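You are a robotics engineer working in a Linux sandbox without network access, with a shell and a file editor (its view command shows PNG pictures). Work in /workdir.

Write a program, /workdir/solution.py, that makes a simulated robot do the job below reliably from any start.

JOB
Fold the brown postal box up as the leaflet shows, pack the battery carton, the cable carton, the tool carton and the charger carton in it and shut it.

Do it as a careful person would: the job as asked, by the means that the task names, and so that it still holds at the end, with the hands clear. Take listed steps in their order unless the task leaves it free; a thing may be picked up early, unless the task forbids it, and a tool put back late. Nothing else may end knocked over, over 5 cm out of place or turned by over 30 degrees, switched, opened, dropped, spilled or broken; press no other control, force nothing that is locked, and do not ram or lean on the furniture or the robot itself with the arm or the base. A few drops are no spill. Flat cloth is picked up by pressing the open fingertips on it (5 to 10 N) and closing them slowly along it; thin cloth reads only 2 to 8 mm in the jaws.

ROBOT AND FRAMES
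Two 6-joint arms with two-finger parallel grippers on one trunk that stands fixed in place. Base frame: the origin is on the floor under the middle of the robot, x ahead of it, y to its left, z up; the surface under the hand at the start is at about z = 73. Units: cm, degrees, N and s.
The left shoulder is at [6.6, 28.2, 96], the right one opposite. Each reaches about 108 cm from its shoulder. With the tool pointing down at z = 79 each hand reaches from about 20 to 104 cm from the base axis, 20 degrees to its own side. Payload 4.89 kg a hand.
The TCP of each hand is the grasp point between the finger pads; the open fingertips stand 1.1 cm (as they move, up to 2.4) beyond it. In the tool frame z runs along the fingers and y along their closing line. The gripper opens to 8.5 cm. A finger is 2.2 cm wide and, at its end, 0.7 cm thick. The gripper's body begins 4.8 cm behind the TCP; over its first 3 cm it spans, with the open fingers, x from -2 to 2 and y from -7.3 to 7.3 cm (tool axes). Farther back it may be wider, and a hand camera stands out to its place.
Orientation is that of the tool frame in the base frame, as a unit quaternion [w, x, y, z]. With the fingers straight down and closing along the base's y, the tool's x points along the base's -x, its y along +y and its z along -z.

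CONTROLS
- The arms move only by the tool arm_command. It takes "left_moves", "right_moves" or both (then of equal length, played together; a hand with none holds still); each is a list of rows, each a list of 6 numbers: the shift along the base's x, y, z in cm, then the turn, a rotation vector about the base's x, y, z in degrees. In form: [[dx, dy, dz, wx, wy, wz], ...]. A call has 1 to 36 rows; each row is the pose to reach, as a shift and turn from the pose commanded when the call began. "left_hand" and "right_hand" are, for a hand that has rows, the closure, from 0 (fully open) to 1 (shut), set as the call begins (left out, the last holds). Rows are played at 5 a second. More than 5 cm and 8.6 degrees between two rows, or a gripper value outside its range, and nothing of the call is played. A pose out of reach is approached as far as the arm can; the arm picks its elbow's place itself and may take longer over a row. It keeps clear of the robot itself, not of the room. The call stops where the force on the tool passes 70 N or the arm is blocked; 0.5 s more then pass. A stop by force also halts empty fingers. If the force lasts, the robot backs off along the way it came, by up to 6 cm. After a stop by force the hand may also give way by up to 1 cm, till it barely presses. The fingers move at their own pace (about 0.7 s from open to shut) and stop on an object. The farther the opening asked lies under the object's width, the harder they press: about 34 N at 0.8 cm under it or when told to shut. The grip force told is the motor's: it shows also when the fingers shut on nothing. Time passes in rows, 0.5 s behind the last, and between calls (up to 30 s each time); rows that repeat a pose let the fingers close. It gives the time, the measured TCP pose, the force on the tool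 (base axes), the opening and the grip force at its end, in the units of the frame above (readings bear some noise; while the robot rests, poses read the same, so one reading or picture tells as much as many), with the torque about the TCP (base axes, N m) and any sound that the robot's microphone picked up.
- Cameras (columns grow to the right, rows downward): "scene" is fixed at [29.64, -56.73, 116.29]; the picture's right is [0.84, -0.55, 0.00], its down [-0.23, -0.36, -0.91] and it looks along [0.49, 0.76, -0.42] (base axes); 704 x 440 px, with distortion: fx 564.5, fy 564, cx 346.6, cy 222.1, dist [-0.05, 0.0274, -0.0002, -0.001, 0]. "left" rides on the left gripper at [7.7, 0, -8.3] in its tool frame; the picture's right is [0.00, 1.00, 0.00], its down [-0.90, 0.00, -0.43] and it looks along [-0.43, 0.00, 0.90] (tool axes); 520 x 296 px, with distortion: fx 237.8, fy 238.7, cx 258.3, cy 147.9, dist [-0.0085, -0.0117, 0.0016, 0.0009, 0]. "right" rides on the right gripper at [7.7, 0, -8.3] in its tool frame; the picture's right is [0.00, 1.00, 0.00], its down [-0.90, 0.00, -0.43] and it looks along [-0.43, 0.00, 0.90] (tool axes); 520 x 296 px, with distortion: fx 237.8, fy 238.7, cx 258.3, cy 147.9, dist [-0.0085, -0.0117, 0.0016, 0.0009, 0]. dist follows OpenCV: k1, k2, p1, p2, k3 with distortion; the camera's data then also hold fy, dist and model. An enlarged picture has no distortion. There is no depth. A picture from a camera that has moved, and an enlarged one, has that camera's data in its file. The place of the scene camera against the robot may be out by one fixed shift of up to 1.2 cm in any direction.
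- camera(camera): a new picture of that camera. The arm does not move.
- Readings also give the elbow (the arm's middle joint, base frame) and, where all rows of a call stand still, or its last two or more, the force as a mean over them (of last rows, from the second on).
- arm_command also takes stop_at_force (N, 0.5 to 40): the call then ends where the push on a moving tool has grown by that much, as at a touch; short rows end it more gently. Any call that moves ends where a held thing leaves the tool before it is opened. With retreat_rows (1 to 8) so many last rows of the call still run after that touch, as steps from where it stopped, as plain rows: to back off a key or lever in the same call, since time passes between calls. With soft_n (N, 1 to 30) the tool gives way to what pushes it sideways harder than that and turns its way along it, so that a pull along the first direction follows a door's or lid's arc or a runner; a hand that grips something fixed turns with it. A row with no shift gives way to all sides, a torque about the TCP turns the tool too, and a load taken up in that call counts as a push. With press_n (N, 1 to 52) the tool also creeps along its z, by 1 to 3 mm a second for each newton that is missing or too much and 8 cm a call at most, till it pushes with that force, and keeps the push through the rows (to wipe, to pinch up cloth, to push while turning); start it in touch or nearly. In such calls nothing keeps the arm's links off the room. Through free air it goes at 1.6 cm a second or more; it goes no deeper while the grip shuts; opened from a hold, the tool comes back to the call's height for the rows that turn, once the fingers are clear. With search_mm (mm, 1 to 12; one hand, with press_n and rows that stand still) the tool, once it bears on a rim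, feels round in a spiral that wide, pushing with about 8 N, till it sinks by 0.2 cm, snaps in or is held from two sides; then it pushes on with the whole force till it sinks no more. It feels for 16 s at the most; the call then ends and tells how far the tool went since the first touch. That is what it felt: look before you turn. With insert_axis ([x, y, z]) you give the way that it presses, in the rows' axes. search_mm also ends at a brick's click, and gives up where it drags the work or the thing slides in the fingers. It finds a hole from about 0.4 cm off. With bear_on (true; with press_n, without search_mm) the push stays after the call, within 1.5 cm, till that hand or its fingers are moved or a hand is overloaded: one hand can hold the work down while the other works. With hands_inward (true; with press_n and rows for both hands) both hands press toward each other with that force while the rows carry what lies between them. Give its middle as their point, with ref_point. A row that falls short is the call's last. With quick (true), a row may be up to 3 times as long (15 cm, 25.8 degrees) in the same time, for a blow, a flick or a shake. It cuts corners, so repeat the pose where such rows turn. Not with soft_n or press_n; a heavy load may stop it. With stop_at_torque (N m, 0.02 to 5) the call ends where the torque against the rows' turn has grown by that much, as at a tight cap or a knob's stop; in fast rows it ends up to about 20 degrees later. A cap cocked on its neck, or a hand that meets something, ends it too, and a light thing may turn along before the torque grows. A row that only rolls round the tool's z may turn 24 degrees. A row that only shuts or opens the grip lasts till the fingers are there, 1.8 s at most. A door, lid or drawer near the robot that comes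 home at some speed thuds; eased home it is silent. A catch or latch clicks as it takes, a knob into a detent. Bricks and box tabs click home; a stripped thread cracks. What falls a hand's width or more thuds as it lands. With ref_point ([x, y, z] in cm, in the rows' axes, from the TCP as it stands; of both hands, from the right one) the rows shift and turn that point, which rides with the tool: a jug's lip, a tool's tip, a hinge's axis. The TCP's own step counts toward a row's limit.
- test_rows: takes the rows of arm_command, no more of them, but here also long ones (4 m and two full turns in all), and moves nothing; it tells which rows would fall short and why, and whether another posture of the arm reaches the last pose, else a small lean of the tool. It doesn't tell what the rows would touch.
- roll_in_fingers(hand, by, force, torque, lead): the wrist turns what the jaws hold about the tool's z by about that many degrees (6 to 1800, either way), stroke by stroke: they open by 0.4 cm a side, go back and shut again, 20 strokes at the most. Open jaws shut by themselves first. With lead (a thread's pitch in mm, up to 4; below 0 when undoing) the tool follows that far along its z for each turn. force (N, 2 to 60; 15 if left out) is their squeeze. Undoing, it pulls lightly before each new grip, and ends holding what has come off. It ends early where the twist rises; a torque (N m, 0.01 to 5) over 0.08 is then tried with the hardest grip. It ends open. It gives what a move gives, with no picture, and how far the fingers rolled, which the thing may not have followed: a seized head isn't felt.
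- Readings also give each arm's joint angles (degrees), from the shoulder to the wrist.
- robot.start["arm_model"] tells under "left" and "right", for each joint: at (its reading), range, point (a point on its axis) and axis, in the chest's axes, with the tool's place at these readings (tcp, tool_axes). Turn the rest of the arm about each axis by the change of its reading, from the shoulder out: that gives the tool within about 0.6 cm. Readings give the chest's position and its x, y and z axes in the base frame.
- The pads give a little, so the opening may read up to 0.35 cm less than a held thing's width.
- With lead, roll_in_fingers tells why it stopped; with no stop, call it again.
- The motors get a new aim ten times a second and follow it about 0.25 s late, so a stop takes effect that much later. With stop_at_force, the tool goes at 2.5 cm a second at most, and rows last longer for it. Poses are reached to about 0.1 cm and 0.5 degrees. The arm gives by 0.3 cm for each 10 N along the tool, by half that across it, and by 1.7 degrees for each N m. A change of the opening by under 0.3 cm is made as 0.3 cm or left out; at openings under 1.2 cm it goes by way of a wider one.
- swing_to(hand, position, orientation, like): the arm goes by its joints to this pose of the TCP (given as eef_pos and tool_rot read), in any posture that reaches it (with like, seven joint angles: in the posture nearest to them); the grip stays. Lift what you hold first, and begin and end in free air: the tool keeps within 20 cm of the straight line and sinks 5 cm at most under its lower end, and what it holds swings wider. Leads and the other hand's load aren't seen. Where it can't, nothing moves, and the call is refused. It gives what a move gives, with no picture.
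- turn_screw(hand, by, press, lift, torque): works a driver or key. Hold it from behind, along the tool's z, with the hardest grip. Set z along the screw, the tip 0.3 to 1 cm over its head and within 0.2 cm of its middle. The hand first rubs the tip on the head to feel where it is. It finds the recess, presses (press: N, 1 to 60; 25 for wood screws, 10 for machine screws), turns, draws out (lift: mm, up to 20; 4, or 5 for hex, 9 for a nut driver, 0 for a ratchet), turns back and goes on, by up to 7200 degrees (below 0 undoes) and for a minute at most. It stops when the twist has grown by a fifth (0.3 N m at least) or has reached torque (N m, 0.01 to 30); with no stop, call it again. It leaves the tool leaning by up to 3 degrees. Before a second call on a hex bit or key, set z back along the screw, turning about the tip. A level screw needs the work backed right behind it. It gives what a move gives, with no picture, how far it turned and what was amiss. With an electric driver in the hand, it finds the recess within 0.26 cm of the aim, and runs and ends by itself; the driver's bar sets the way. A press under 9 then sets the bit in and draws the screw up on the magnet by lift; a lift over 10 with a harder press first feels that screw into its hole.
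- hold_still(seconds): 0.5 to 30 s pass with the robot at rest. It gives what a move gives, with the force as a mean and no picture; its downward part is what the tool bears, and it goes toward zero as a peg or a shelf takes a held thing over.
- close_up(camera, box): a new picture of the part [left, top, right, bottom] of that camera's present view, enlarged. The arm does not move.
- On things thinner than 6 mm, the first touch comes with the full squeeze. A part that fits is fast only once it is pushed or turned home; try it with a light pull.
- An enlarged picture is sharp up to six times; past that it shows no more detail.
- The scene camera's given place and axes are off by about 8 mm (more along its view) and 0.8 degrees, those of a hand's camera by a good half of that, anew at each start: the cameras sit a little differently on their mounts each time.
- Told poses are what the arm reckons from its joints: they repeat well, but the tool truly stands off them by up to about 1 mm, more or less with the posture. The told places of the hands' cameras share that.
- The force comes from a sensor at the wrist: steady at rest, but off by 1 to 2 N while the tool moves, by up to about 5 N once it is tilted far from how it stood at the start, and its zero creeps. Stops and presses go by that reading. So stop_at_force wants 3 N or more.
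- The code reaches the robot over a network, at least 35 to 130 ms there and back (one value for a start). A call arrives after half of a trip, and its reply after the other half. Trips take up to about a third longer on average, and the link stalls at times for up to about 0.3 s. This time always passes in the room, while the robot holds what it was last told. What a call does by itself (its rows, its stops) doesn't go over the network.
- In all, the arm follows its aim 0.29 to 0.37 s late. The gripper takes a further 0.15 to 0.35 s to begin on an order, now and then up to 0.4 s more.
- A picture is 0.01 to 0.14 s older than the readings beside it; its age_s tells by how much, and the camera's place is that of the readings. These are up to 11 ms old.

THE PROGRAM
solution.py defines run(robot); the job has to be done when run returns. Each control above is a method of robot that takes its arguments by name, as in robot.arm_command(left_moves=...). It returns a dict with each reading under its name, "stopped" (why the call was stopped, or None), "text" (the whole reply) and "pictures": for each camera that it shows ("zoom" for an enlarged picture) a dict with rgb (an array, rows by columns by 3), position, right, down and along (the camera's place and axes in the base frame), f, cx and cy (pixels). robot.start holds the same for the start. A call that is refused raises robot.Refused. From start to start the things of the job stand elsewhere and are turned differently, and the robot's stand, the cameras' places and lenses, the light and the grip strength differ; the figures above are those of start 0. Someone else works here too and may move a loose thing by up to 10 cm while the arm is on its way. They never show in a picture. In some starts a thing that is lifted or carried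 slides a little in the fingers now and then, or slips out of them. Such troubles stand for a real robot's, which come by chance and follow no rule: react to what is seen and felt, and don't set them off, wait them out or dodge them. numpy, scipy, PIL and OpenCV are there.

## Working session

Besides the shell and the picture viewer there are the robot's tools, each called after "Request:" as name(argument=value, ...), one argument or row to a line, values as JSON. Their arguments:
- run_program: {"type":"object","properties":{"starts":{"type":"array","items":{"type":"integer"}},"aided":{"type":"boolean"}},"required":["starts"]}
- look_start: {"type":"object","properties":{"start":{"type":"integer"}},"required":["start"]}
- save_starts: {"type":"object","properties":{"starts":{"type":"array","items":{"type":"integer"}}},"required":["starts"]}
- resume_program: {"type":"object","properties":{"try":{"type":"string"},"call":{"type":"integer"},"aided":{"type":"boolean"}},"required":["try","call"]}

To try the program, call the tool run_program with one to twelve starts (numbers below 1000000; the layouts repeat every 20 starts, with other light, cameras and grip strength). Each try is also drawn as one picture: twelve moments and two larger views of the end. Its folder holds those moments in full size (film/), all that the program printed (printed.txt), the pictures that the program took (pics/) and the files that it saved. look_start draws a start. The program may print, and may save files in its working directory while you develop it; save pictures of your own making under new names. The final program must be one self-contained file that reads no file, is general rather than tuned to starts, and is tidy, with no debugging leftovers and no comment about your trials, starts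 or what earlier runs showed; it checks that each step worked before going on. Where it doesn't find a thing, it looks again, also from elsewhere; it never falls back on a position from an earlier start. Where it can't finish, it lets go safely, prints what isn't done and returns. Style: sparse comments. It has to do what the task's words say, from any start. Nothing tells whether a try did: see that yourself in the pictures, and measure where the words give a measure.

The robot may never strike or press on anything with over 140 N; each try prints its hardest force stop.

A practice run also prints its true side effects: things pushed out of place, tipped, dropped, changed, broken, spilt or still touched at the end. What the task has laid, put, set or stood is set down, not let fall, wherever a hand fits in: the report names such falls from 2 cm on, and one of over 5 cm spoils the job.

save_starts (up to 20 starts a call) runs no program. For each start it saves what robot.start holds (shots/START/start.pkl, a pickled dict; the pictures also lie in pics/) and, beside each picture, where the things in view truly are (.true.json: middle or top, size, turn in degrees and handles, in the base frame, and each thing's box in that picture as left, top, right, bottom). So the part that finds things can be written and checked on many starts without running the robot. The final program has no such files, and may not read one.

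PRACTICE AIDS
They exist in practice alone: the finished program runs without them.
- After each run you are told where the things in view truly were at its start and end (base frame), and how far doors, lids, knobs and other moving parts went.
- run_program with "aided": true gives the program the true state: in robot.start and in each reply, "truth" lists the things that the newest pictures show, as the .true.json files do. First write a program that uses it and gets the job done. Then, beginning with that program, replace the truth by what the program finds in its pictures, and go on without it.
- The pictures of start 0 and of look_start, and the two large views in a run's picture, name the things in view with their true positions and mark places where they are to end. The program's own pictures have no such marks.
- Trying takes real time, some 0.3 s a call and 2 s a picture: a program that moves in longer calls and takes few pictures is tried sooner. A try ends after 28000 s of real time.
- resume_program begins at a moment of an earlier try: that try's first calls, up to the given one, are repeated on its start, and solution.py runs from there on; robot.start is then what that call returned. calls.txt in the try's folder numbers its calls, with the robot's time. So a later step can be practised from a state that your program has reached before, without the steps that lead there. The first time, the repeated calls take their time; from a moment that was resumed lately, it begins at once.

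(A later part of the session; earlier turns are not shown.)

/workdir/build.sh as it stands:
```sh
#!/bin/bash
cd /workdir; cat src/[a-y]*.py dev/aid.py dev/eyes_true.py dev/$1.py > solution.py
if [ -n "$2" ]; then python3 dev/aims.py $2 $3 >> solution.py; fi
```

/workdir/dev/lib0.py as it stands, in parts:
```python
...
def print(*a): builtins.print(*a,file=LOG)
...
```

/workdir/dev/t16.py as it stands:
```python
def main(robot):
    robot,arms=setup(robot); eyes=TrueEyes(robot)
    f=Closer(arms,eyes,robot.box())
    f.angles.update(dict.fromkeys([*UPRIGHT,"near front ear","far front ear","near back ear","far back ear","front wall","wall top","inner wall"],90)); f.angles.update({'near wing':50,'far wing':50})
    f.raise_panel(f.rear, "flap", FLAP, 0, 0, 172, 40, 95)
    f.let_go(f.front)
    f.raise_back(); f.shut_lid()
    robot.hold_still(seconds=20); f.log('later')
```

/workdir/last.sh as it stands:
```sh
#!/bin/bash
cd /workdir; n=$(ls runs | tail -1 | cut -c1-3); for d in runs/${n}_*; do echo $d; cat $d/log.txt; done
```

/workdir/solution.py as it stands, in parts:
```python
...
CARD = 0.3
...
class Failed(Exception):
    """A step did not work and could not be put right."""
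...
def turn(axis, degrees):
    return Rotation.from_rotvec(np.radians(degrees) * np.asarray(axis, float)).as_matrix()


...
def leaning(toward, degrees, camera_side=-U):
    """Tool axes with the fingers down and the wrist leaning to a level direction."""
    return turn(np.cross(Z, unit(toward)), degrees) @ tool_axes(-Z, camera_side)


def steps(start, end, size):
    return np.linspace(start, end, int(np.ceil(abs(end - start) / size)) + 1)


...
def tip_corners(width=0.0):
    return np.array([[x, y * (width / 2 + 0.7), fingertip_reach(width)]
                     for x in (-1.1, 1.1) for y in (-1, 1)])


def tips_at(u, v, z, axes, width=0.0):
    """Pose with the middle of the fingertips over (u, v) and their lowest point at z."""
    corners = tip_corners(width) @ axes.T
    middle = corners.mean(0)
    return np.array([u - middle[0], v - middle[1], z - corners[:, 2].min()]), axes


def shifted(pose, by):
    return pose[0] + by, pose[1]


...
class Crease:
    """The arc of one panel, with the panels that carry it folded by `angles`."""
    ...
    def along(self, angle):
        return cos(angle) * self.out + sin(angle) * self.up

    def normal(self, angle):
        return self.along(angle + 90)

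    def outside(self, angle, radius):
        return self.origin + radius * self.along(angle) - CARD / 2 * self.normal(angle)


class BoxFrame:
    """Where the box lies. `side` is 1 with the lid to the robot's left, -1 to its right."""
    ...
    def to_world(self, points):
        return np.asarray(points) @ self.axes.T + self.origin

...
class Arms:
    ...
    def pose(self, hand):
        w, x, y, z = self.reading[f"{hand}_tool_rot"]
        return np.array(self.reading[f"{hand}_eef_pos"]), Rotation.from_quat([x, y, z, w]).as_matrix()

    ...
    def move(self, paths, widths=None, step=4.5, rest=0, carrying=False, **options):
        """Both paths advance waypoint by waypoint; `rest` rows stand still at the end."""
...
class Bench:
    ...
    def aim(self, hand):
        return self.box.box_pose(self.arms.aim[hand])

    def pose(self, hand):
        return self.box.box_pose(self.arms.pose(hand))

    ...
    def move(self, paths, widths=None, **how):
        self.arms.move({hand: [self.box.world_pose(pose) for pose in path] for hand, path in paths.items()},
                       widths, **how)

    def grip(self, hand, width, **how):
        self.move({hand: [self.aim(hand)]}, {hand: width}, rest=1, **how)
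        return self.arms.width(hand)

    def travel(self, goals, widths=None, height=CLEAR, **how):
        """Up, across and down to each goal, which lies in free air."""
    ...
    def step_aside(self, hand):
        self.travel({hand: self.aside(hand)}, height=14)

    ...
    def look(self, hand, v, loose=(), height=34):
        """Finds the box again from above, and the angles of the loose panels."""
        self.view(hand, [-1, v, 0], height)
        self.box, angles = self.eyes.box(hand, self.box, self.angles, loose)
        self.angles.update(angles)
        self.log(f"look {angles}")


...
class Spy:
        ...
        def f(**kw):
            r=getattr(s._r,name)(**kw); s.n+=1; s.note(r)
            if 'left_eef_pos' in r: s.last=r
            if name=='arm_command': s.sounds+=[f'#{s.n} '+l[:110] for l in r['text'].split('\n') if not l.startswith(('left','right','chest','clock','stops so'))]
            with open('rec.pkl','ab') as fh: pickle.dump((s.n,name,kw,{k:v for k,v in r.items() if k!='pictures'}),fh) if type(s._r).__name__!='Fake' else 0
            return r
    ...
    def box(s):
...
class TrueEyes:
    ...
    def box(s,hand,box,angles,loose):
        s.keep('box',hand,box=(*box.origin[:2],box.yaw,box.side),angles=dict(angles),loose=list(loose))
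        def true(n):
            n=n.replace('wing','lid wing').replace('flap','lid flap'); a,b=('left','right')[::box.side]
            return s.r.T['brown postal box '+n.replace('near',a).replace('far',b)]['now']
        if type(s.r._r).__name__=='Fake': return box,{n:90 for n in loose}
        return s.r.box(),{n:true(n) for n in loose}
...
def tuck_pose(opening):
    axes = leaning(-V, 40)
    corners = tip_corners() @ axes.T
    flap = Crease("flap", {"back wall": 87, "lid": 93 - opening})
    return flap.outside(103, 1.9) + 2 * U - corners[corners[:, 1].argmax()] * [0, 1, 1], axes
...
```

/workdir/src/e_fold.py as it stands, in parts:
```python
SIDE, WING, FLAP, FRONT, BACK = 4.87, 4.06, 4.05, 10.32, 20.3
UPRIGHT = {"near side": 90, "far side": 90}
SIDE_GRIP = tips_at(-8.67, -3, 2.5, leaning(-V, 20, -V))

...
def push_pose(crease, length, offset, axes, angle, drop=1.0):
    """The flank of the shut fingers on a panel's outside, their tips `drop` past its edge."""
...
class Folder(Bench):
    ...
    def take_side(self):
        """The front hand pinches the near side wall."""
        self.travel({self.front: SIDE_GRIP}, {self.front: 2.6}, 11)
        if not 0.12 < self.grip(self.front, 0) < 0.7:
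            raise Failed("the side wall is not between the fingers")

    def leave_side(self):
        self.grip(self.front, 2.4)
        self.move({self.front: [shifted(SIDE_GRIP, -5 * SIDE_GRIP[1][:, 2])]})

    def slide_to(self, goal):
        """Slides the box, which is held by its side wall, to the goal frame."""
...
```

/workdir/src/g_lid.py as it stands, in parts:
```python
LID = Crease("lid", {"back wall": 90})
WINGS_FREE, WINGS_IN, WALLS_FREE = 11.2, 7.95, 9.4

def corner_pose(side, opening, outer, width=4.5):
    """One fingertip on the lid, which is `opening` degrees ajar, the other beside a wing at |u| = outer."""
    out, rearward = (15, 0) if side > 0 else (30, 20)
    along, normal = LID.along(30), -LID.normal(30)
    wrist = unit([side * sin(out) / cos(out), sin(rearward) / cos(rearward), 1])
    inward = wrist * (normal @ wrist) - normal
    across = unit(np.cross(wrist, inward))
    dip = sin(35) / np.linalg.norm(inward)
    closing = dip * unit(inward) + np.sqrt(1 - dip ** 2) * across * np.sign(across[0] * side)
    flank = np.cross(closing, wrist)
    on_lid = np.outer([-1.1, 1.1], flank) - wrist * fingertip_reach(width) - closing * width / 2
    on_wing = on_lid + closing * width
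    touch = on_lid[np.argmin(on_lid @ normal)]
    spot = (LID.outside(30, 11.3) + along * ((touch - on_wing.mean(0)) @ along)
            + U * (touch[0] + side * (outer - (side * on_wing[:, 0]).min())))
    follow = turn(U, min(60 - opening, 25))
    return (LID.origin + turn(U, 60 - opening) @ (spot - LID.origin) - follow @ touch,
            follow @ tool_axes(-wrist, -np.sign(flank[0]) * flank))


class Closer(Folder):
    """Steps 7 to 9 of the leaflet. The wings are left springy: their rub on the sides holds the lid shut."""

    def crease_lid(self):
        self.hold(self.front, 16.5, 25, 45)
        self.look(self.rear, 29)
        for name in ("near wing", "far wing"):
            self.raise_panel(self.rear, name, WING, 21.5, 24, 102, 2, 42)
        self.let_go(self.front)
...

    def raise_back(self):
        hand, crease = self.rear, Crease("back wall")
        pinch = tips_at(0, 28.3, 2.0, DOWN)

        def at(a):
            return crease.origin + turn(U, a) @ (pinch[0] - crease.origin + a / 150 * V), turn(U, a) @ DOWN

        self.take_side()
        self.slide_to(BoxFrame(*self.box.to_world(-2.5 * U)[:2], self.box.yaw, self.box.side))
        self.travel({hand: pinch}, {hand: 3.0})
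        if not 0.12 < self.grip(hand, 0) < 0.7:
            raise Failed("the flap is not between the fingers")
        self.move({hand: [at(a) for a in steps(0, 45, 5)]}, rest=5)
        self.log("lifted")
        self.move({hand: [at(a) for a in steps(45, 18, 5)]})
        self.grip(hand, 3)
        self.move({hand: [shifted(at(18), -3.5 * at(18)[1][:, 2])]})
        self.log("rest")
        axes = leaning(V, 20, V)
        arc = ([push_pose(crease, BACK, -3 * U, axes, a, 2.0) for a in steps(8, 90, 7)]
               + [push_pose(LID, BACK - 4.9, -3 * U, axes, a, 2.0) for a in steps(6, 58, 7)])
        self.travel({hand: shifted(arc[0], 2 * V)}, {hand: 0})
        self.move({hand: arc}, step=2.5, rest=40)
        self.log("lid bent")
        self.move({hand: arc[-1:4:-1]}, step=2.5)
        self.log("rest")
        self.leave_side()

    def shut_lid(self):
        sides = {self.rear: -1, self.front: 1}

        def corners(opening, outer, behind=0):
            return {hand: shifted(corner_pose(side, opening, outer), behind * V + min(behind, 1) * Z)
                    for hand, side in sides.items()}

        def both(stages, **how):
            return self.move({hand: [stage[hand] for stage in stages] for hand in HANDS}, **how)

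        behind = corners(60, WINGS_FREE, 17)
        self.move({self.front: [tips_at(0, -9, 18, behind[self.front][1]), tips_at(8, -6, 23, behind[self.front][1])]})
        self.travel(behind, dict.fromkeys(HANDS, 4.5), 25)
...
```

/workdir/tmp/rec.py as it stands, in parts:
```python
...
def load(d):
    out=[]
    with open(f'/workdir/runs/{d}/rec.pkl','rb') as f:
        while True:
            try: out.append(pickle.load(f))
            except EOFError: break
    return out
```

Request:
resume_program(
  try="029_start10",
  call=245,
  aided=true,
)

```text
start 10: the program ran to its end; ended at 656 s after 29 calls; force stops 0; side effects: none; picture: runs/032_start10/film.png
truly, at the start (base frame, cm): brown postal box middle [71.2, -7.6, 73.1], turned -2.0 degrees; battery carton middle [65.5, 31.5, 73.8], turned -132.0 degrees; brown postal box inside top [71.2, -7.4, 73.3], turned -2.0 degrees; cable carton middle [88.0, 25.9, 74.0], turned 167.0 degrees; tool carton middle [64.3, -34.4, 73.9], turned 21.0 degrees; charger carton middle [74.3, -37.2, 74.2], turned 129.0 degrees; brown postal box lid flap middle [72.0, 22.8, 73.1], turned to 0.0 degrees (shut 90.0, open 0.0); brown postal box lid middle [71.8, 13.1, 73.1], turned to 0.0 degrees (shut 90.0, open 0.0); brown postal box left lid wing middle [61.7, 13.7, 73.1], turned to 0.0 degrees (shut 90.0, open 0.0); brown postal box right lid wing middle [81.9, 13.2, 73.1], turned to 0.0 degrees (shut 90.0, open 0.0); brown postal box inner wall middle [70.7, -23.7, 73.1], turned to 0.0 degrees (shut 90.0, open 0.0); brown postal box wall top middle [70.8, -21.0, 73.1], turned to -0.0 degrees (shut 90.0, open 0.0); brown postal box back wall middle [71.5, 3.0, 73.1], turned to -0.0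 degrees (shut 90.0, open 0.0); brown postal box front wall middle [70.9, -18.2, 73.1], turned to -0.0 degrees (shut 90.0, open 0.0); brown postal box left back ear middle [60.4, 3.3, 73.1], turned to 0.0 degrees (shut 90.0, open 0.0); brown postal box left front ear middle [59.8, -18.0, 73.1], turned to -0.0 degrees (shut 90.0, open 0.0)
truly, at the end (base frame, cm): brown postal box middle [64.7, -16.4, 73.1], turned 1.0 degrees; brown postal box inside top [64.7, -16.3, 73.3], turned 1.0 degrees; brown postal box wall top middle [64.9, -24.3, 78.1], turned to 85.7 degrees (shut 90.0, open 0.0); brown postal box front wall middle [64.9, -24.6, 75.6], turned to 89.4 degrees (shut 90.0, open 0.0); brown postal box inner wall middle [64.8, -23.9, 75.7], turned to 93.4 degrees (shut 90.0, open 0.0); brown postal box lid flap middle [64.8, -23.5, 75.4], turned to 90.7 degrees (shut 90.0, open 0.0); brown postal box lid middle [64.7, -16.0, 77.7], turned to 92.0 degrees (shut 90.0, open 0.0); brown postal box right lid wing middle [73.0, -16.1, 75.8], turned to 87.8 degrees (shut 90.0, open 0.0); brown postal box right side middle [73.4, -16.3, 75.6], turned to 89.5 degrees (shut 90.0, open 0.0); brown postal box left lid wing middle [56.4, -16.4, 75.8], turned to 87.8 degrees (shut 90.0, open 0.0); brown postal box left side middle [56.0, -16.6, 75.6], turned to 89.5 degrees (shut 90.0, open 0.0); brown postal box back wall middle [64.5, -8.3, 75.6], turned to 90.5 degrees (shut 90.0, open 0.0); brown postal box left back ear middle [58.6, -8.7, 75.6], turned to 90.0 degrees (shut 90.0, open 0.0); open yellow phone middle [63.5, -59.5, 74.3], turned -90.0 degrees; new screen middle [72.5, -59.5, 74.0], turned -90.0 degrees; wooden parts rest middle [72.5, -59.5, 73.4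], turned -90.0 degrees
truly, parts that move: brown postal box lid flap turns from 90 (shut) to 0 (open) degrees: 0 at the start, 0 to 103.1 on the way, 90.7 at the end; brown postal box lid turns from 90 (shut) to 0 (open) degrees: 0 at the start, 0 to 92.1 on the way, 92 at the end; brown postal box left lid wing turns from 90 (shut) to 0 (open) degrees: 0 at the start, 0 to 87.8 on the way, 87.8 at the end; brown postal box right lid wing turns from 90 (shut) to 0 (open) degrees: 0 at the start, 0 to 89.2 on the way, 87.8 at the end; brown postal box inner wall turns from 90 (shut) to 0 (open) degrees: 0 at the start, 0 to 93.4 on the way, 93.4 at the end; brown postal box wall top turns from 90 (shut) to 0 (open) degrees: -0 at the start, -0 to 85.7 on the way, 85.7 at the end; brown postal box back wall turns from 90 (shut) to 0 (open) degrees: -0 at the start, -0 to 90.5 on the way, 90.5 at the end; brown postal box front wall turns from 90 (shut) to 0 (open) degrees: -0 at the start, -0 to 89.4 on the way, 89.4 at the end
```

```bash
cd /workdir && ./last.sh | cut -c1-170
```

```text
runs/032_start10
#1 t=574 start: [64.7 -16.5 1] Ls=89 Rs=91 LBe=89 F=89 T=86 I=93 B=85 Lid=61 Lw=87 Rw=89 Fl=90 L(1 1 1|4.5) R(-2 0 -1|4.5)
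[-6.31  2.65  9.68] 40.01649828401239
#3 t=579 at flap: [64.7 -16.5 1]  L(1 1 1|4.5) R(-2 -0 -1|0.0)
#4 t=580 o 35: [64.7 -16.5 1] B=87 L(1 1 4|4.5) R(-1 -0 -1|0.0)
#5 t=582 o 26: [64.7 -16.5 1] Rs=90 LBe=90 B=89 Lid=67 Rw=88 L(0 0 4|4.5) R(-1 -0 -1|0.0)
#6 t=584 tuck 22: [64.7 -16.5 1] Lid=68 Fl=102 L(0 2 5|4.5) R(-1 -2 -1|0.0)
#7 t=585 tuck 17: [64.7 -16.5 1] B=90 Lid=72 Fl=103 L(1 0 4|4.5) R(-1 -2 -0|0.0)
#8 t=587 tuck 12.5: [64.7 -16.5 1] B=89 Lid=77 Fl=101 L(1 0 4|4.5) R(-1 -1 -0|0.0)
#9 t=588 tuck 10: [64.7 -16.4 1] Lid=78 L(1 1 6|4.5) R(-1 -2 -1|0.0)
#12 t=594 down 2: [64.7 -16.4 1] B=90 Lid=81 Fl=96 L(1 1 1|4.5) R(-1 -0 1|0.0)
#13 t=596 down 1: [64.7 -16.4 1] Lid=85 Lw=88 Fl=94 L(0 1 1|4.5) R(-2 -0 1|0.0)
#14 t=597 down 0.5: [64.7 -16.4 1] Lid=86 Fl=93 L(0 1 1|4.5) R(-1 -1 1|0.0)
#15 t=598 down 0.2: [64.7 -16.4 1] Lid=88 Fl=92 L(1 1 1|4.5) R(-0 -1 1|0.0)
#17 t=603 near away: [64.7 -16.4 1]  L(1 0 1|4.5) R(-1 0 -0|0.0)
#21 t=614 pressed: [64.7 -16.4 1] Ls=90 Lid=92 Fl=91 L(1 0 1|4.5) R(-0 0 12|0.0)
#22 t=618 up: [64.7 -16.4 1]  L(1 0 1|4.5) R(-1 -0 -2|0.0)
#23 t=620 up: [64.7 -16.4 1]  L(0 0 1|4.5) R(-1 1 -1|0.0)
#25 t=624 look {'lid': 92.0}: [64.7 -16.4 1]  L(1 0 1|4.5) R(0 -0 -1|8.5)
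#27 t=640 later: [64.7 -16.4 1]  L(1 0 1|4.5) R(-0 -0 -2|8.5)
#29 t=656 later: [64.7 -16.4 1]  L(1 0 1|4.5) R(-0 -1 -1|8.5)
```

View /workdir/runs/032_start10/film.png

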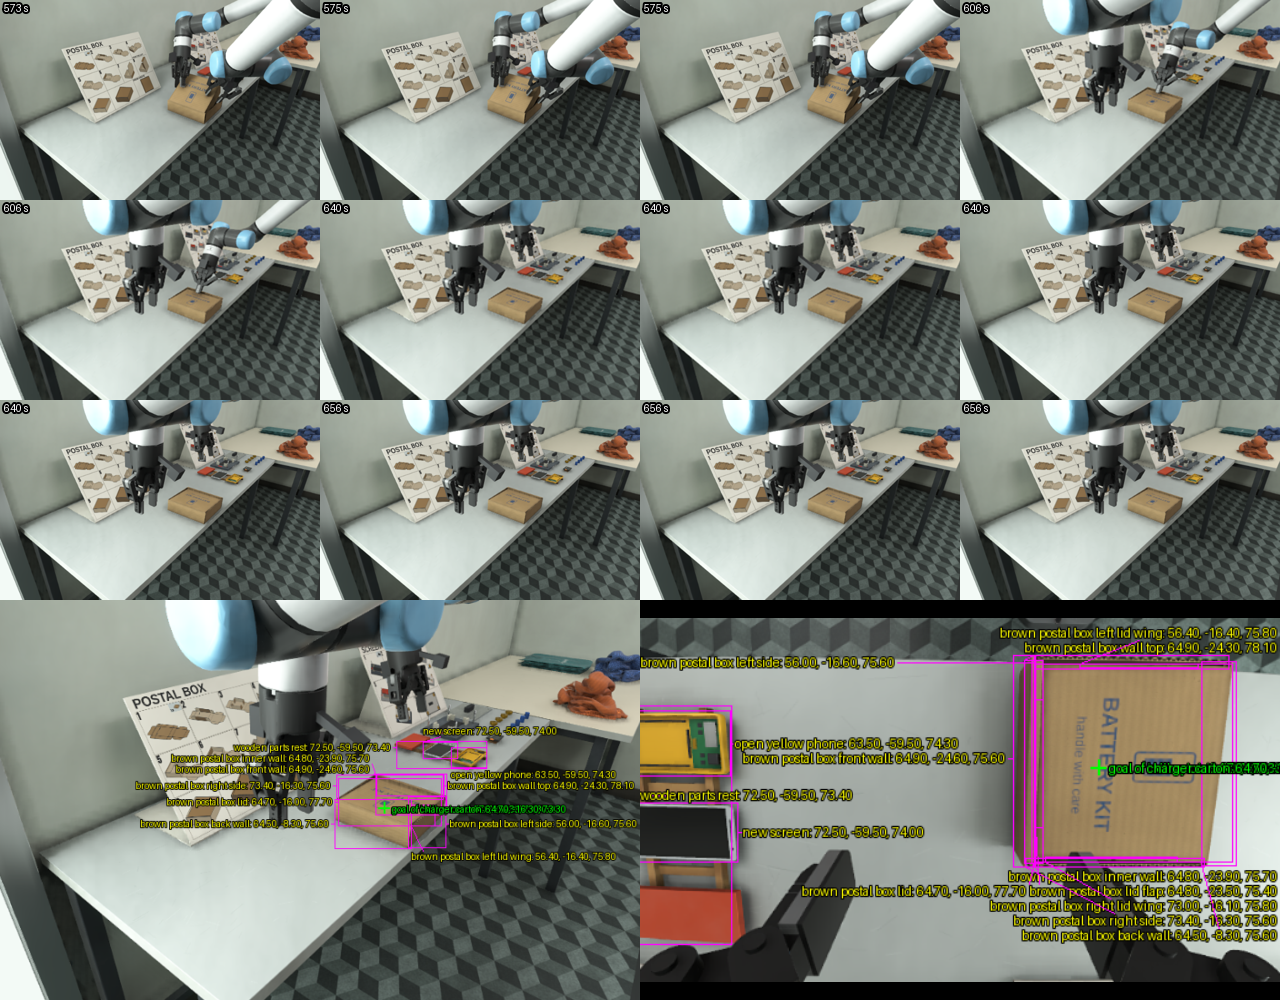

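```bash
cd /workdir && python3 - <<'E'
s=open('src/g_lid.py').read()
s=s.replace("def corner_pose(side, opening, outer, width=4.5):","def corner_pose(side, opening, outer, radius=11.3, width=4.5):").replace("LID.outside(30, 11.3)","LID.outside(30, radius)")
s=s.replace("class Closer",'''def tuck_pose(opening, deeper=0.0):
    axes = leaning(-V, 40)
    corners = tip_corners() @ axes.T
    flap = Crease("flap", {"back wall": 88, "lid": 92 - opening})
    return flap.outside(104, 1.9) + 2 * U + deeper * V - corners[corners[:, 1].argmax()] * [0, 1, 1], axes


def lowered(pose, opening, width=4.5):
    """A corner pose carried round the lid's hinge until it holds the lid at this opening."""
    tips = pose[0] + tip_corners(width) @ pose[1].T - LID.origin
    tips = np.r_[tips, tips - np.outer(tip_corners(0)[:, 1], pose[1][:, 1])]
    tips = tips[np.argsort(abs(tips[:, 0]))[:4]]
    angles = np.degrees(np.arctan2(tips[:, 2] - CARD / 2, -tips[:, 1]))
    tip = tips[angles.argmin()]
    return shifted(pose, turn(U, angles.min() - opening) @ tip - tip - 0.1 * Z)


class Closer''')
a=s.index('    def raise_back')
s=s[:a]+'''    def raise_back(self):
        hand, crease = self.rear, Crease("back wall")
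        pinch = tips_at(0, 27.9, 2.0, leaning(-V, 12))

        def at(a):
            return crease.origin + turn(U, a) @ (pinch[0] - crease.origin + a / 150 * V), turn(U, a) @ pinch[1]

        self.take_side()
        self.slide_to(BoxFrame(*self.box.to_world(-1.0 * U)[:2], self.box.yaw, self.box.side))
        self.travel({hand: shifted(pinch, -3 * pinch[1][:, 2])}, {hand: 3.0})
        self.move({hand: [pinch]})
        if not 0.12 < self.grip(hand, 0) < 0.7:
            raise Failed("the flap is not between the fingers")
        self.move({hand: [at(a) for a in steps(0, 42, 5)]}, rest=10)
        self.log("lifted")
        self.move({hand: [at(a) for a in steps(42, 18, 5)]})
        self.grip(hand, 3)
        self.move({hand: [shifted(at(18), -3.5 * at(18)[1][:, 2])]})
        self.log("rest")
        axes = leaning(V, 20, V)
        arc = ([push_pose(crease, BACK, -4 * U, axes, a, 2.0) for a in steps(8, 90, 7)]
               + [push_pose(LID, BACK - 4.9, -4 * U, axes, a, 2.0) for a in steps(6, 32, 7)])
        self.travel({hand: shifted(arc[0], 2 * V)}, {hand: 0})
        self.move({hand: arc}, step=2.5, rest=30)
        self.log("lid bent")
        self.leave_side()
        self.log("left side")

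    def wings_in(self):
        near, far = self.rear, self.front

        def both(stages, step):
            self.move({hand: [corner_pose(side, *stage) for stage in stages] for hand, side in ((near, -1), (far, 1))},
                      step=step)

        ready = {hand: corner_pose(side, 63, WINGS_FREE, 12.6) for hand, side in ((near, -1), (far, 1))}
        self.move({far: [tips_at(-3, -11, 17, ready[far][1]), tips_at(8, -8, 21, ready[far][1])]})
        self.travel({far: shifted(ready[far], 3.5 * V + Z)}, {far: 4.5}, 23)
        self.log("behind")
        self.move({far: [ready[far]]}, step=1.2)
        self.log("taken")
        self.move({near: [shifted(self.aim(near), 3.5 * V)]}, step=1.2)
        self.log("handed over")
        self.move({near: [shifted(ready[near], 4 * V)]}, {near: 4.5})
        self.move({near: [ready[near]]}, step=1.2)
        self.log("both")
        both([(59, WINGS_FREE, 12.2)], 0.4)
        self.log("swept")
        both([(58, WINGS_IN)], 0.4)
        self.log("squeezed")
        for o in (50, 40, 30, 24):
            both([(o + 4, WINGS_IN), (o, WINGS_IN)], 0.8)
            self.log(f"open {o}")
        both([(24, WALLS_FREE)], 0.4)
        self.log("wings free")
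        self.move({far: [shifted(self.aim(far), -5 * self.aim(far)[1][:, 2])]})
        self.angles.update({"back wall": 88, "lid": 68, "near wing": 88, "far wing": 88})
        self.look(far, -16, ["lid", "flap"], 24)

    def shut_lid(self):
        near, far = self.rear, self.front
        corner, top = self.aim(near), tips_at(2, -5.5, 5.1, leaning(-V, 30))
        self.travel({far: tuck_pose(22, -2.5)}, {far: 0}, 15)
        self.move({near: [lowered(corner, 22)]}, step=0.4)
        for o in (22, 17, 13):
            self.move({near: [lowered(corner, o)], far: [tuck_pose(o)]}, step=0.4)
            self.log(f"tuck {o}")
        self.move({near: [lowered(corner, 11)], far: [tuck_pose(12.5)]}, step=0.4)
        self.log("tucked")
        self.move({far: [shifted(tuck_pose(12.5), 2 * Z - 2 * V), shifted(top, 5 * Z - 4 * V), shifted(top, 4.5 * Z)]})
        self.move({far: [top]}, step=0.4, stop_at_force=10)
        self.log("down")
        self.move({near: [shifted(self.aim(near), 5 * Z)]}, step=1)
        self.step_aside(near)
        self.move({far: [top]}, rest=20)
        self.move({far: [shifted(top, 5 * Z)]}, step=0.8)
        self.angles.update(dict.fromkeys(["back wall", "lid", "flap"], 90))
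        self.look(far, -14, ["lid"], 30)
'''
open('src/g_lid.py','w').write(s)
s=open('src/e_fold.py').read()
s=s.replace("SIDE_GRIP = tips_at(-8.67, -3, 2.5, leaning(-V, 20, -V))","SIDE_GRIP = tips_at(-8.67, -2.5, 2.5, leaning(-V, 33, -V))")
open('src/e_fold.py','w').write(s)
s=open('dev/t16.py').read()
s=s.replace("f.raise_back(); f.shut_lid()","f.raise_back(); f.wings_in(); f.shut_lid()")
open('dev/t16.py','w').write(s)
E
./build.sh t16 029_start10 208; cd tmp; python3 - <<'E'
exec(open('../solution.py').read())
for side in(-1,1):
  for st in ((63,WINGS_FREE,12.6),(58,WINGS_IN),(24,WINGS_IN),(24,WALLS_FREE)):
    p,ax=corner_pose(side,*st); c=p+tip_corners(4.5)@ax.T
    d=c-LID.origin; print(side,st,'s',d@LID.along(90-st[0]),'n',d@-LID.normal(90-st[0]),'u',c[:,0],'zmin %.1f'%c[:,2].min())
c=corner_pose(-1,24,WALLS_FREE)
print(lowered(c,24)[0]-c[0], lowered(c,11)[0]-corner_pose(-1,11,WALLS_FREE)[0])
E
```

```text
-1 (63, 11.2, 12.6) s [13.5  13.55 11.69 11.73] n [-2.83  0.55 -1.81  1.58] u [-11.77  -6.94 -12.47  -7.64] zmin 14.6
-1 (58, 7.95) s [12.2  12.25 10.39 10.43] n [-2.83  0.55 -1.81  1.58] u [-8.52 -3.69 -9.22 -4.39] zmin 12.9
-1 (24, 7.95) s [12.77 12.17 10.79 10.19] n [-2.79  0.55 -2.12  1.21] u [-8.52 -3.69 -9.22 -4.39] zmin 7.5
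-1 (24, 9.4) s [12.77 12.17 10.79 10.19] n [-2.79  0.55 -2.12  1.21] u [ -9.97  -5.14 -10.67  -5.84] zmin 7.5
1 (63, 11.2, 12.6) s [12.06 11.59 13.25 12.79] n [-1.38  2.01 -2.83  0.55] u [12.91  8.1  11.77  6.96] zmin 15.2
1 (58, 7.95) s [10.76 10.29 11.95 11.49] n [-1.38  2.01 -2.83  0.55] u [9.66 4.85 8.52 3.71] zmin 13.4
1 (24, 7.95) s [11.06  9.96 12.51 11.41] n [-1.5   1.73 -2.7   0.53] u [9.66 4.85 8.52 3.71] zmin 7.7
1 (24, 9.4) s [11.06  9.96 12.51 11.41] n [-1.5   1.73 -2.7   0.53] u [11.11  6.3   9.97  5.16] zmin 7.7
[ 0.   -0.01 -0.11] [ 0.   -0.   -0.11]
```

Request:
resume_program(
  try="029_start10",
  call=208,
  aided=true,
)

```text
start 10: the program ran to its end; ended at 641 s after 58 calls; force stops 0; side effects: none; picture: runs/033_start10/film.png
truly, at the start (base frame, cm): brown postal box middle [71.2, -7.6, 73.1], turned -2.0 degrees; battery carton middle [65.5, 31.5, 73.8], turned -132.0 degrees; brown postal box inside top [71.2, -7.4, 73.3], turned -2.0 degrees; cable carton middle [88.0, 25.9, 74.0], turned 167.0 degrees; tool carton middle [64.3, -34.4, 73.9], turned 21.0 degrees; charger carton middle [74.3, -37.2, 74.2], turned 129.0 degrees; brown postal box lid flap middle [72.0, 22.8, 73.1], turned to 0.0 degrees (shut 90.0, open 0.0); brown postal box lid middle [71.8, 13.1, 73.1], turned to 0.0 degrees (shut 90.0, open 0.0); brown postal box left lid wing middle [61.7, 13.7, 73.1], turned to 0.0 degrees (shut 90.0, open 0.0); brown postal box right lid wing middle [81.9, 13.2, 73.1], turned to 0.0 degrees (shut 90.0, open 0.0); brown postal box inner wall middle [70.7, -23.7, 73.1], turned to 0.0 degrees (shut 90.0, open 0.0); brown postal box wall top middle [70.8, -21.0, 73.1], turned to -0.0 degrees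 (shut 90.0, open 0.0); brown postal box back wall middle [71.5, 3.0, 73.1], turned to -0.0 degrees (shut 90.0, open 0.0); brown postal box front wall middle [70.9, -18.2, 73.1], turned to -0.0 degrees (shut 90.0, open 0.0); brown postal box left back ear middle [60.4, 3.3, 73.1], turned to 0.0 degrees (shut 90.0, open 0.0); brown postal box left front ear middle [59.8, -18.0, 73.1], turned to -0.0 degrees (shut 90.0, open 0.0)
truly, at the end (base frame, cm): brown postal box middle [66.1, -11.9, 73.1], turned 0.0 degrees; battery carton middle [63.3, -8.8, 74.1], turned -90.0 degrees; brown postal box inside top [66.1, -11.8, 73.3], turned 0.0 degrees; charger carton middle [70.8, -9.2, 74.5], turned 90.0 degrees; brown postal box wall top middle [66.1, -19.8, 78.1], turned to 85.7 degrees (shut 90.0, open 0.0); brown postal box lid flap middle [66.1, -18.8, 76.1], turned to 98.9 degrees (shut 90.0, open 0.0); brown postal box front wall middle [66.1, -20.1, 75.6], turned to 89.4 degrees (shut 90.0, open 0.0); brown postal box inner wall middle [66.1, -19.4, 75.7], turned to 93.4 degrees (shut 90.0, open 0.0); brown postal box lid middle [66.1, -11.5, 78.1], turned to 89.2 degrees (shut 90.0, open 0.0); brown postal box right lid wing middle [74.4, -11.9, 76.2], turned to 87.7 degrees (shut 90.0, open 0.0); brown postal box right side middle [74.8, -12.0, 75.6], turned to 89.1 degrees (shut 90.0, open 0.0); brown postal box left lid wing middle [57.8, -11.8, 76.2], turned to 87.8 degrees (shut 90.0, open 0.0); brown postal box left side middle [57.5, -11.9, 75.6], turned to 89.8 degrees (shut 90.0, open 0.0); brown postal box right back ear middle [72.1, -4.2, 75.6], turned to 90.0 degrees (shut 90.0, open 0.0); brown postal box back wall middle [66.2, -3.8, 75.6],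 turned to 90.5 degrees (shut 90.0, open 0.0); brown postal box left back ear middle [60.3, -4.1, 75.6], turned to 90.0 degrees (shut 90.0, open 0.0)
truly, parts that move: brown postal box lid flap turns from 90 (shut) to 0 (open) degrees: 0 at the start, 0 to 165.9 on the way, 98.9 at the end; brown postal box lid turns from 90 (shut) to 0 (open) degrees: 0 at the start, -1.2 to 89.2 on the way, 89.2 at the end; brown postal box left lid wing turns from 90 (shut) to 0 (open) degrees: 0 at the start, 0 to 95.8 on the way, 87.8 at the end; brown postal box right lid wing turns from 90 (shut) to 0 (open) degrees: 0 at the start, 0 to 92.2 on the way, 87.7 at the end; brown postal box inner wall turns from 90 (shut) to 0 (open) degrees: 0 at the start, 0 to 93.4 on the way, 93.4 at the end; brown postal box wall top turns from 90 (shut) to 0 (open) degrees: -0 at the start, -0 to 85.7 on the way, 85.7 at the end; brown postal box back wall turns from 90 (shut) to 0 (open) degrees: -0 at the start, -0.1 to 90.5 on the way, 90.5 at the end; brown postal box front wall turns from 90 (shut) to 0 (open) degrees: -0 at the start, -0 to 89.4 on the way, 89.4 at the end
```

```bash
cd /workdir && ./last.sh | cut -c1-170
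```

```text
runs/033_start10
#4 t=489 edge: [67.0 -11.9 -1] Ls=90 Rs=89 LBe=89 RBe=90 I=93 Lw=50 Rw=49 L(-2 20 4|0.0) R(-2 -11 41|3.7)
#5 t=492 pried flap 0.70: [67.0 -11.9 -1] Fl=52 L(-1 9 6|0.0) R(-2 -10 41|3.7)
#8 t=507 bent 172: [67.0 -11.9 -1] Fl=166 L(-2 2 8|0.0) R(-0 -1 40|3.7)
#11 t=514 look {'flap': 99.1}: [67.0 -11.9 -1] Fl=99 L(0 -1 1|8.5) R(-1 -1 41|3.7)
#15 t=524 slid: [66.0 -11.9 -1] F=89 T=86 L(0 -1 1|8.5) R(-0 -0 -1|0.3)
#19 t=536 lifted: [66.1 -11.8 -1] tilt1 B=32 Lid=11 L(-0 -4 -4|0.3) R(-0 2 2|0.3)
#22 t=540 rest: [66.0 -11.9 -1] B=9 Lid=-1 L(1 -1 0|3.0) R(-2 0 -1|0.3)
#25 t=557 lid bent: [66.0 -12.0 -1] LBe=90 B=90 Lid=36 L(0 2 2|0.0) R(-2 -1 -0|0.3)
#27 t=559 left side: [66.0 -12.0 -1]  L(0 1 2|0.0) R(-1 0 -1|2.4)
#29 t=565 behind: [66.0 -12.0 -1]  L(0 1 2|0.0) R(-0 -0 -1|4.5)
#30 t=567 taken: [66.0 -12.0 -1]  L(0 2 2|0.0) R(-0 0 -1|4.5)
#31 t=568 handed over: [66.0 -12.0 -1] B=88 Lid=29 L(0 0 2|0.0) R(0 0 -0|4.5)
#33 t=571 both: [66.0 -12.0 -1]  L(0 1 2|4.5) R(-0 1 -1|4.5)
#34 t=573 swept: [66.0 -12.0 -1] B=90 Lid=30 L(0 1 2|4.5) R(-0 0 0|4.5)
#35 t=576 squeezed: [65.9 -11.7 -1] LBe=89 B=87 Lid=36 Lw=95 Rw=91 L(-4 1 3|4.5) R(5 -1 -0|4.6)
#36 t=578 open 50: [65.9 -11.6 -1] LBe=90 Lid=42 Lw=96 Rw=92 L(-4 1 2|4.5) R(4 -0 0|4.6)
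#37 t=579 open 40: [65.9 -11.5 -1] Lid=50 Lw=94 L(-3 1 2|4.5) R(3 0 0|4.6)
#38 t=581 open 30: [66.0 -11.7 -1] Lid=59 Lw=95 L(-4 1 2|4.5) R(3 -0 -0|4.6)
#39 t=582 open 24: [65.9 -11.9 -1] Lid=64 L(-3 2 2|4.6) R(2 -0 -0|4.6)
#40 t=584 wings free: [66.1 -12.0 -1] Lid=65 Lw=88 Rw=87 L(1 1 1|4.4) R(-2 0 -1|4.5)
#43 t=589 look {'lid': 64.9, 'flap': 99.1}: [66.1 -12.0 -1] B=90 L(1 1 1|4.4) R(-0 -0 -1|8.5)
#46 t=596 tuck 22: [66.1 -12.0 -1] Lid=67 Fl=102 L(1 1 3|4.4) R(-2 -1 -2|0.0)
#47 t=597 tuck 17: [66.1 -12.0 -1] Lid=72 L(2 1 3|4.5) R(-2 -1 -1|0.0)
#48 t=598 tuck 13: [66.1 -12.0 -1] Lid=76 L(1 1 4|4.4) R(-2 -2 -1|0.0)
#49 t=600 tucked: [66.1 -11.9 0] Lid=78 Fl=104 L(-0 2 4|4.4) R(-1 -1 -1|0.0)
#51 t=604 down: [66.1 -11.9 0] Lid=89 Rw=88 Fl=99 L(0 1 1|4.4) R(-0 -0 2|0.0)
#57 t=620 look {'lid': 89.2}: [66.1 -11.9 0]  L(1 0 1|4.4) R(-0 0 -1|8.5)
#58 t=641 later: [66.1 -11.9 0]  L(1 0 1|4.4) R(-0 0 -2|8.5)
```

```bash
cd /workdir
cp -r src tmp/src_033; cat > tmp/looks.py <<'E'
import pickle,numpy as np,cv2
np.set_printoptions(precision=2,suppress=True,linewidth=200)
def looks(d):
    out=[]
    with open(f'/workdir/runs/{d}/looks.pkl','rb') as f:
        while True:
            try: out.append(pickle.load(f))
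            except EOFError: break
    for l in out: l['pic']=list(l['reply']['pictures'].values())[0]
    return out
def sheet(ims,cols,path,scale=1):
    ims=[cv2.resize(i if i.ndim==3 else np.dstack([i]*3),None,fx=scale,fy=scale,interpolation=cv2.INTER_AREA if scale<1 else cv2.INTER_CUBIC) for i in ims]
    h=max(i.shape[0] for i in ims); w=max(i.shape[1] for i in ims); rows=-(-len(ims)//cols)
    S=np.zeros((rows*h,cols*w,3),np.uint8)
    for k,i in enumerate(ims): S[k//cols*h:k//cols*h+i.shape[0],k%cols*w:k%cols*w+i.shape[1]]=i
    cv2.imwrite(path,S[...,::-1])
E
cd tmp; python3 - <<'E'
from looks import *
L=looks('029_start0')
print([(i,l['kind'][0],l['hand'][0],l.get('loose',l.get('name'))) for i,l in enumerate(L)][:26])
r=L[0]['reply']; print(r.keys(), r['text'][:400]); print({k:v for k,v in L[0]['pic'].items() if k!='rgb'})
sheet([l['pic']['rgb'] for l in L[:8]]+[l['pic']['rgb'] for l in looks('029_start2')[:4]],3,'a.png')
E
```

```text
[(0, 's', 'l', None), (1, 's', 'r', None), (2, 's', 'l', None), (3, 's', 'r', None), (4, 's', 'l', None), (5, 's', 'r', None), (6, 's', 'l', None), (7, 's', 'r', None), (8, 'b', 'r', []), (9, 'b', 'r', ['near side']), (10, 'b', 'l', []), (11, 'b', 'l', ['far side']), (12, 'b', 'r', ['near side', 'far side']), (13, 'b', 'r', ['near side', 'far side', 'near front ear', 'far front ear']), (14, 'b', 'l', ['near side', 'far side']), (15, 'b', 'l', ['near side', 'far side', 'near back ear', 'far back ear']), (16, 'b', 'r', ['near side', 'far side']), (17, 'c', 'l', 'battery'), (18, 'c', 'l', 'battery'), (19, 'c', 'l', 'battery'), (20, 'c', 'l', 'battery'), (21, 'c', 'l', 'cable'), (22, 'c', 'l', 'cable'), (23, 'c', 'l', 'cable'), (24, 'c', 'l', 'cable'), (25, 'c', 'r', 'tool')]
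dict_keys(['stopped', 'text', 'taken', 'truth', 'pictures']) taken
{'position': array([ 59.89,  26.97, 127.98]), 'right': array([ 0.,  1., -0.]), 'down': array([ 0.99, -0.  ,  0.15]), 'along': array([ 0.15, -0.  , -0.99]), 'f': 237.8, 'cx': 258.3, 'cy': 147.9, 'fy': 238.7, 'dist': array([-0.01, -0.01,  0.  ,  0.  ,  0.  ]), 'model': 'radial', 'age_s': 0.033}
```

View /workdir/tmp/a.png

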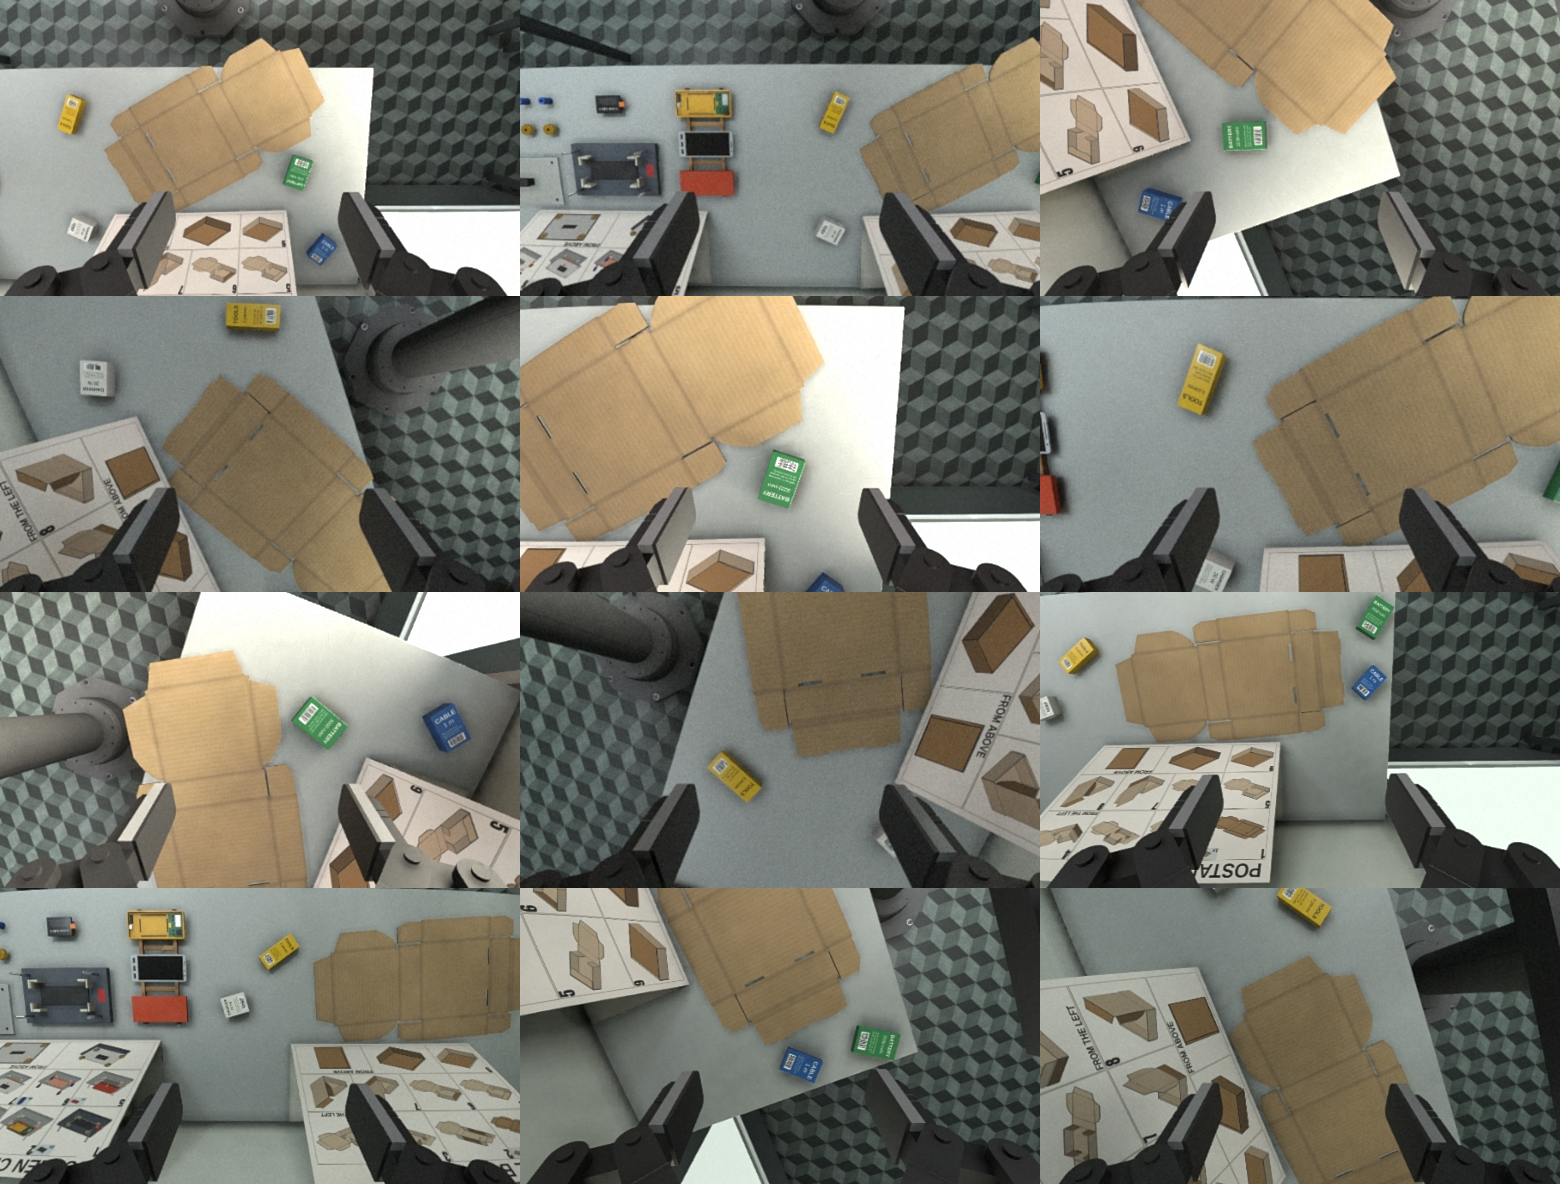

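```bash
cd /workdir/tmp; python3 - <<'E'
from looks import *
L=looks('029_start10')
B=[l for l in L if l['kind']=='box']+looks('033_start10')[1:]
print([(l['hand'][0],l['loose']) for l in B])
sheet([l['pic']['rgb'] for l in B[:9]+B[9:10]+B[12:13]+B[14:]]+[L[19]['pic']['rgb']],3,'a.png')
E
```

```text
[('r', []), ('r', ['near side']), ('r', []), ('r', ['far side']), ('r', ['near side', 'far side']), ('r', ['near side', 'far side', 'near front ear', 'far front ear']), ('l', ['near side', 'far side']), ('l', ['near side', 'far side', 'near back ear', 'far back ear']), ('r', ['near side', 'far side']), ('r', []), ('l', []), ('l', ['near wing']), ('l', ['far wing']), ('l', []), ('l', ['flap']), ('r', ['lid', 'flap']), ('r', ['lid'])]
```

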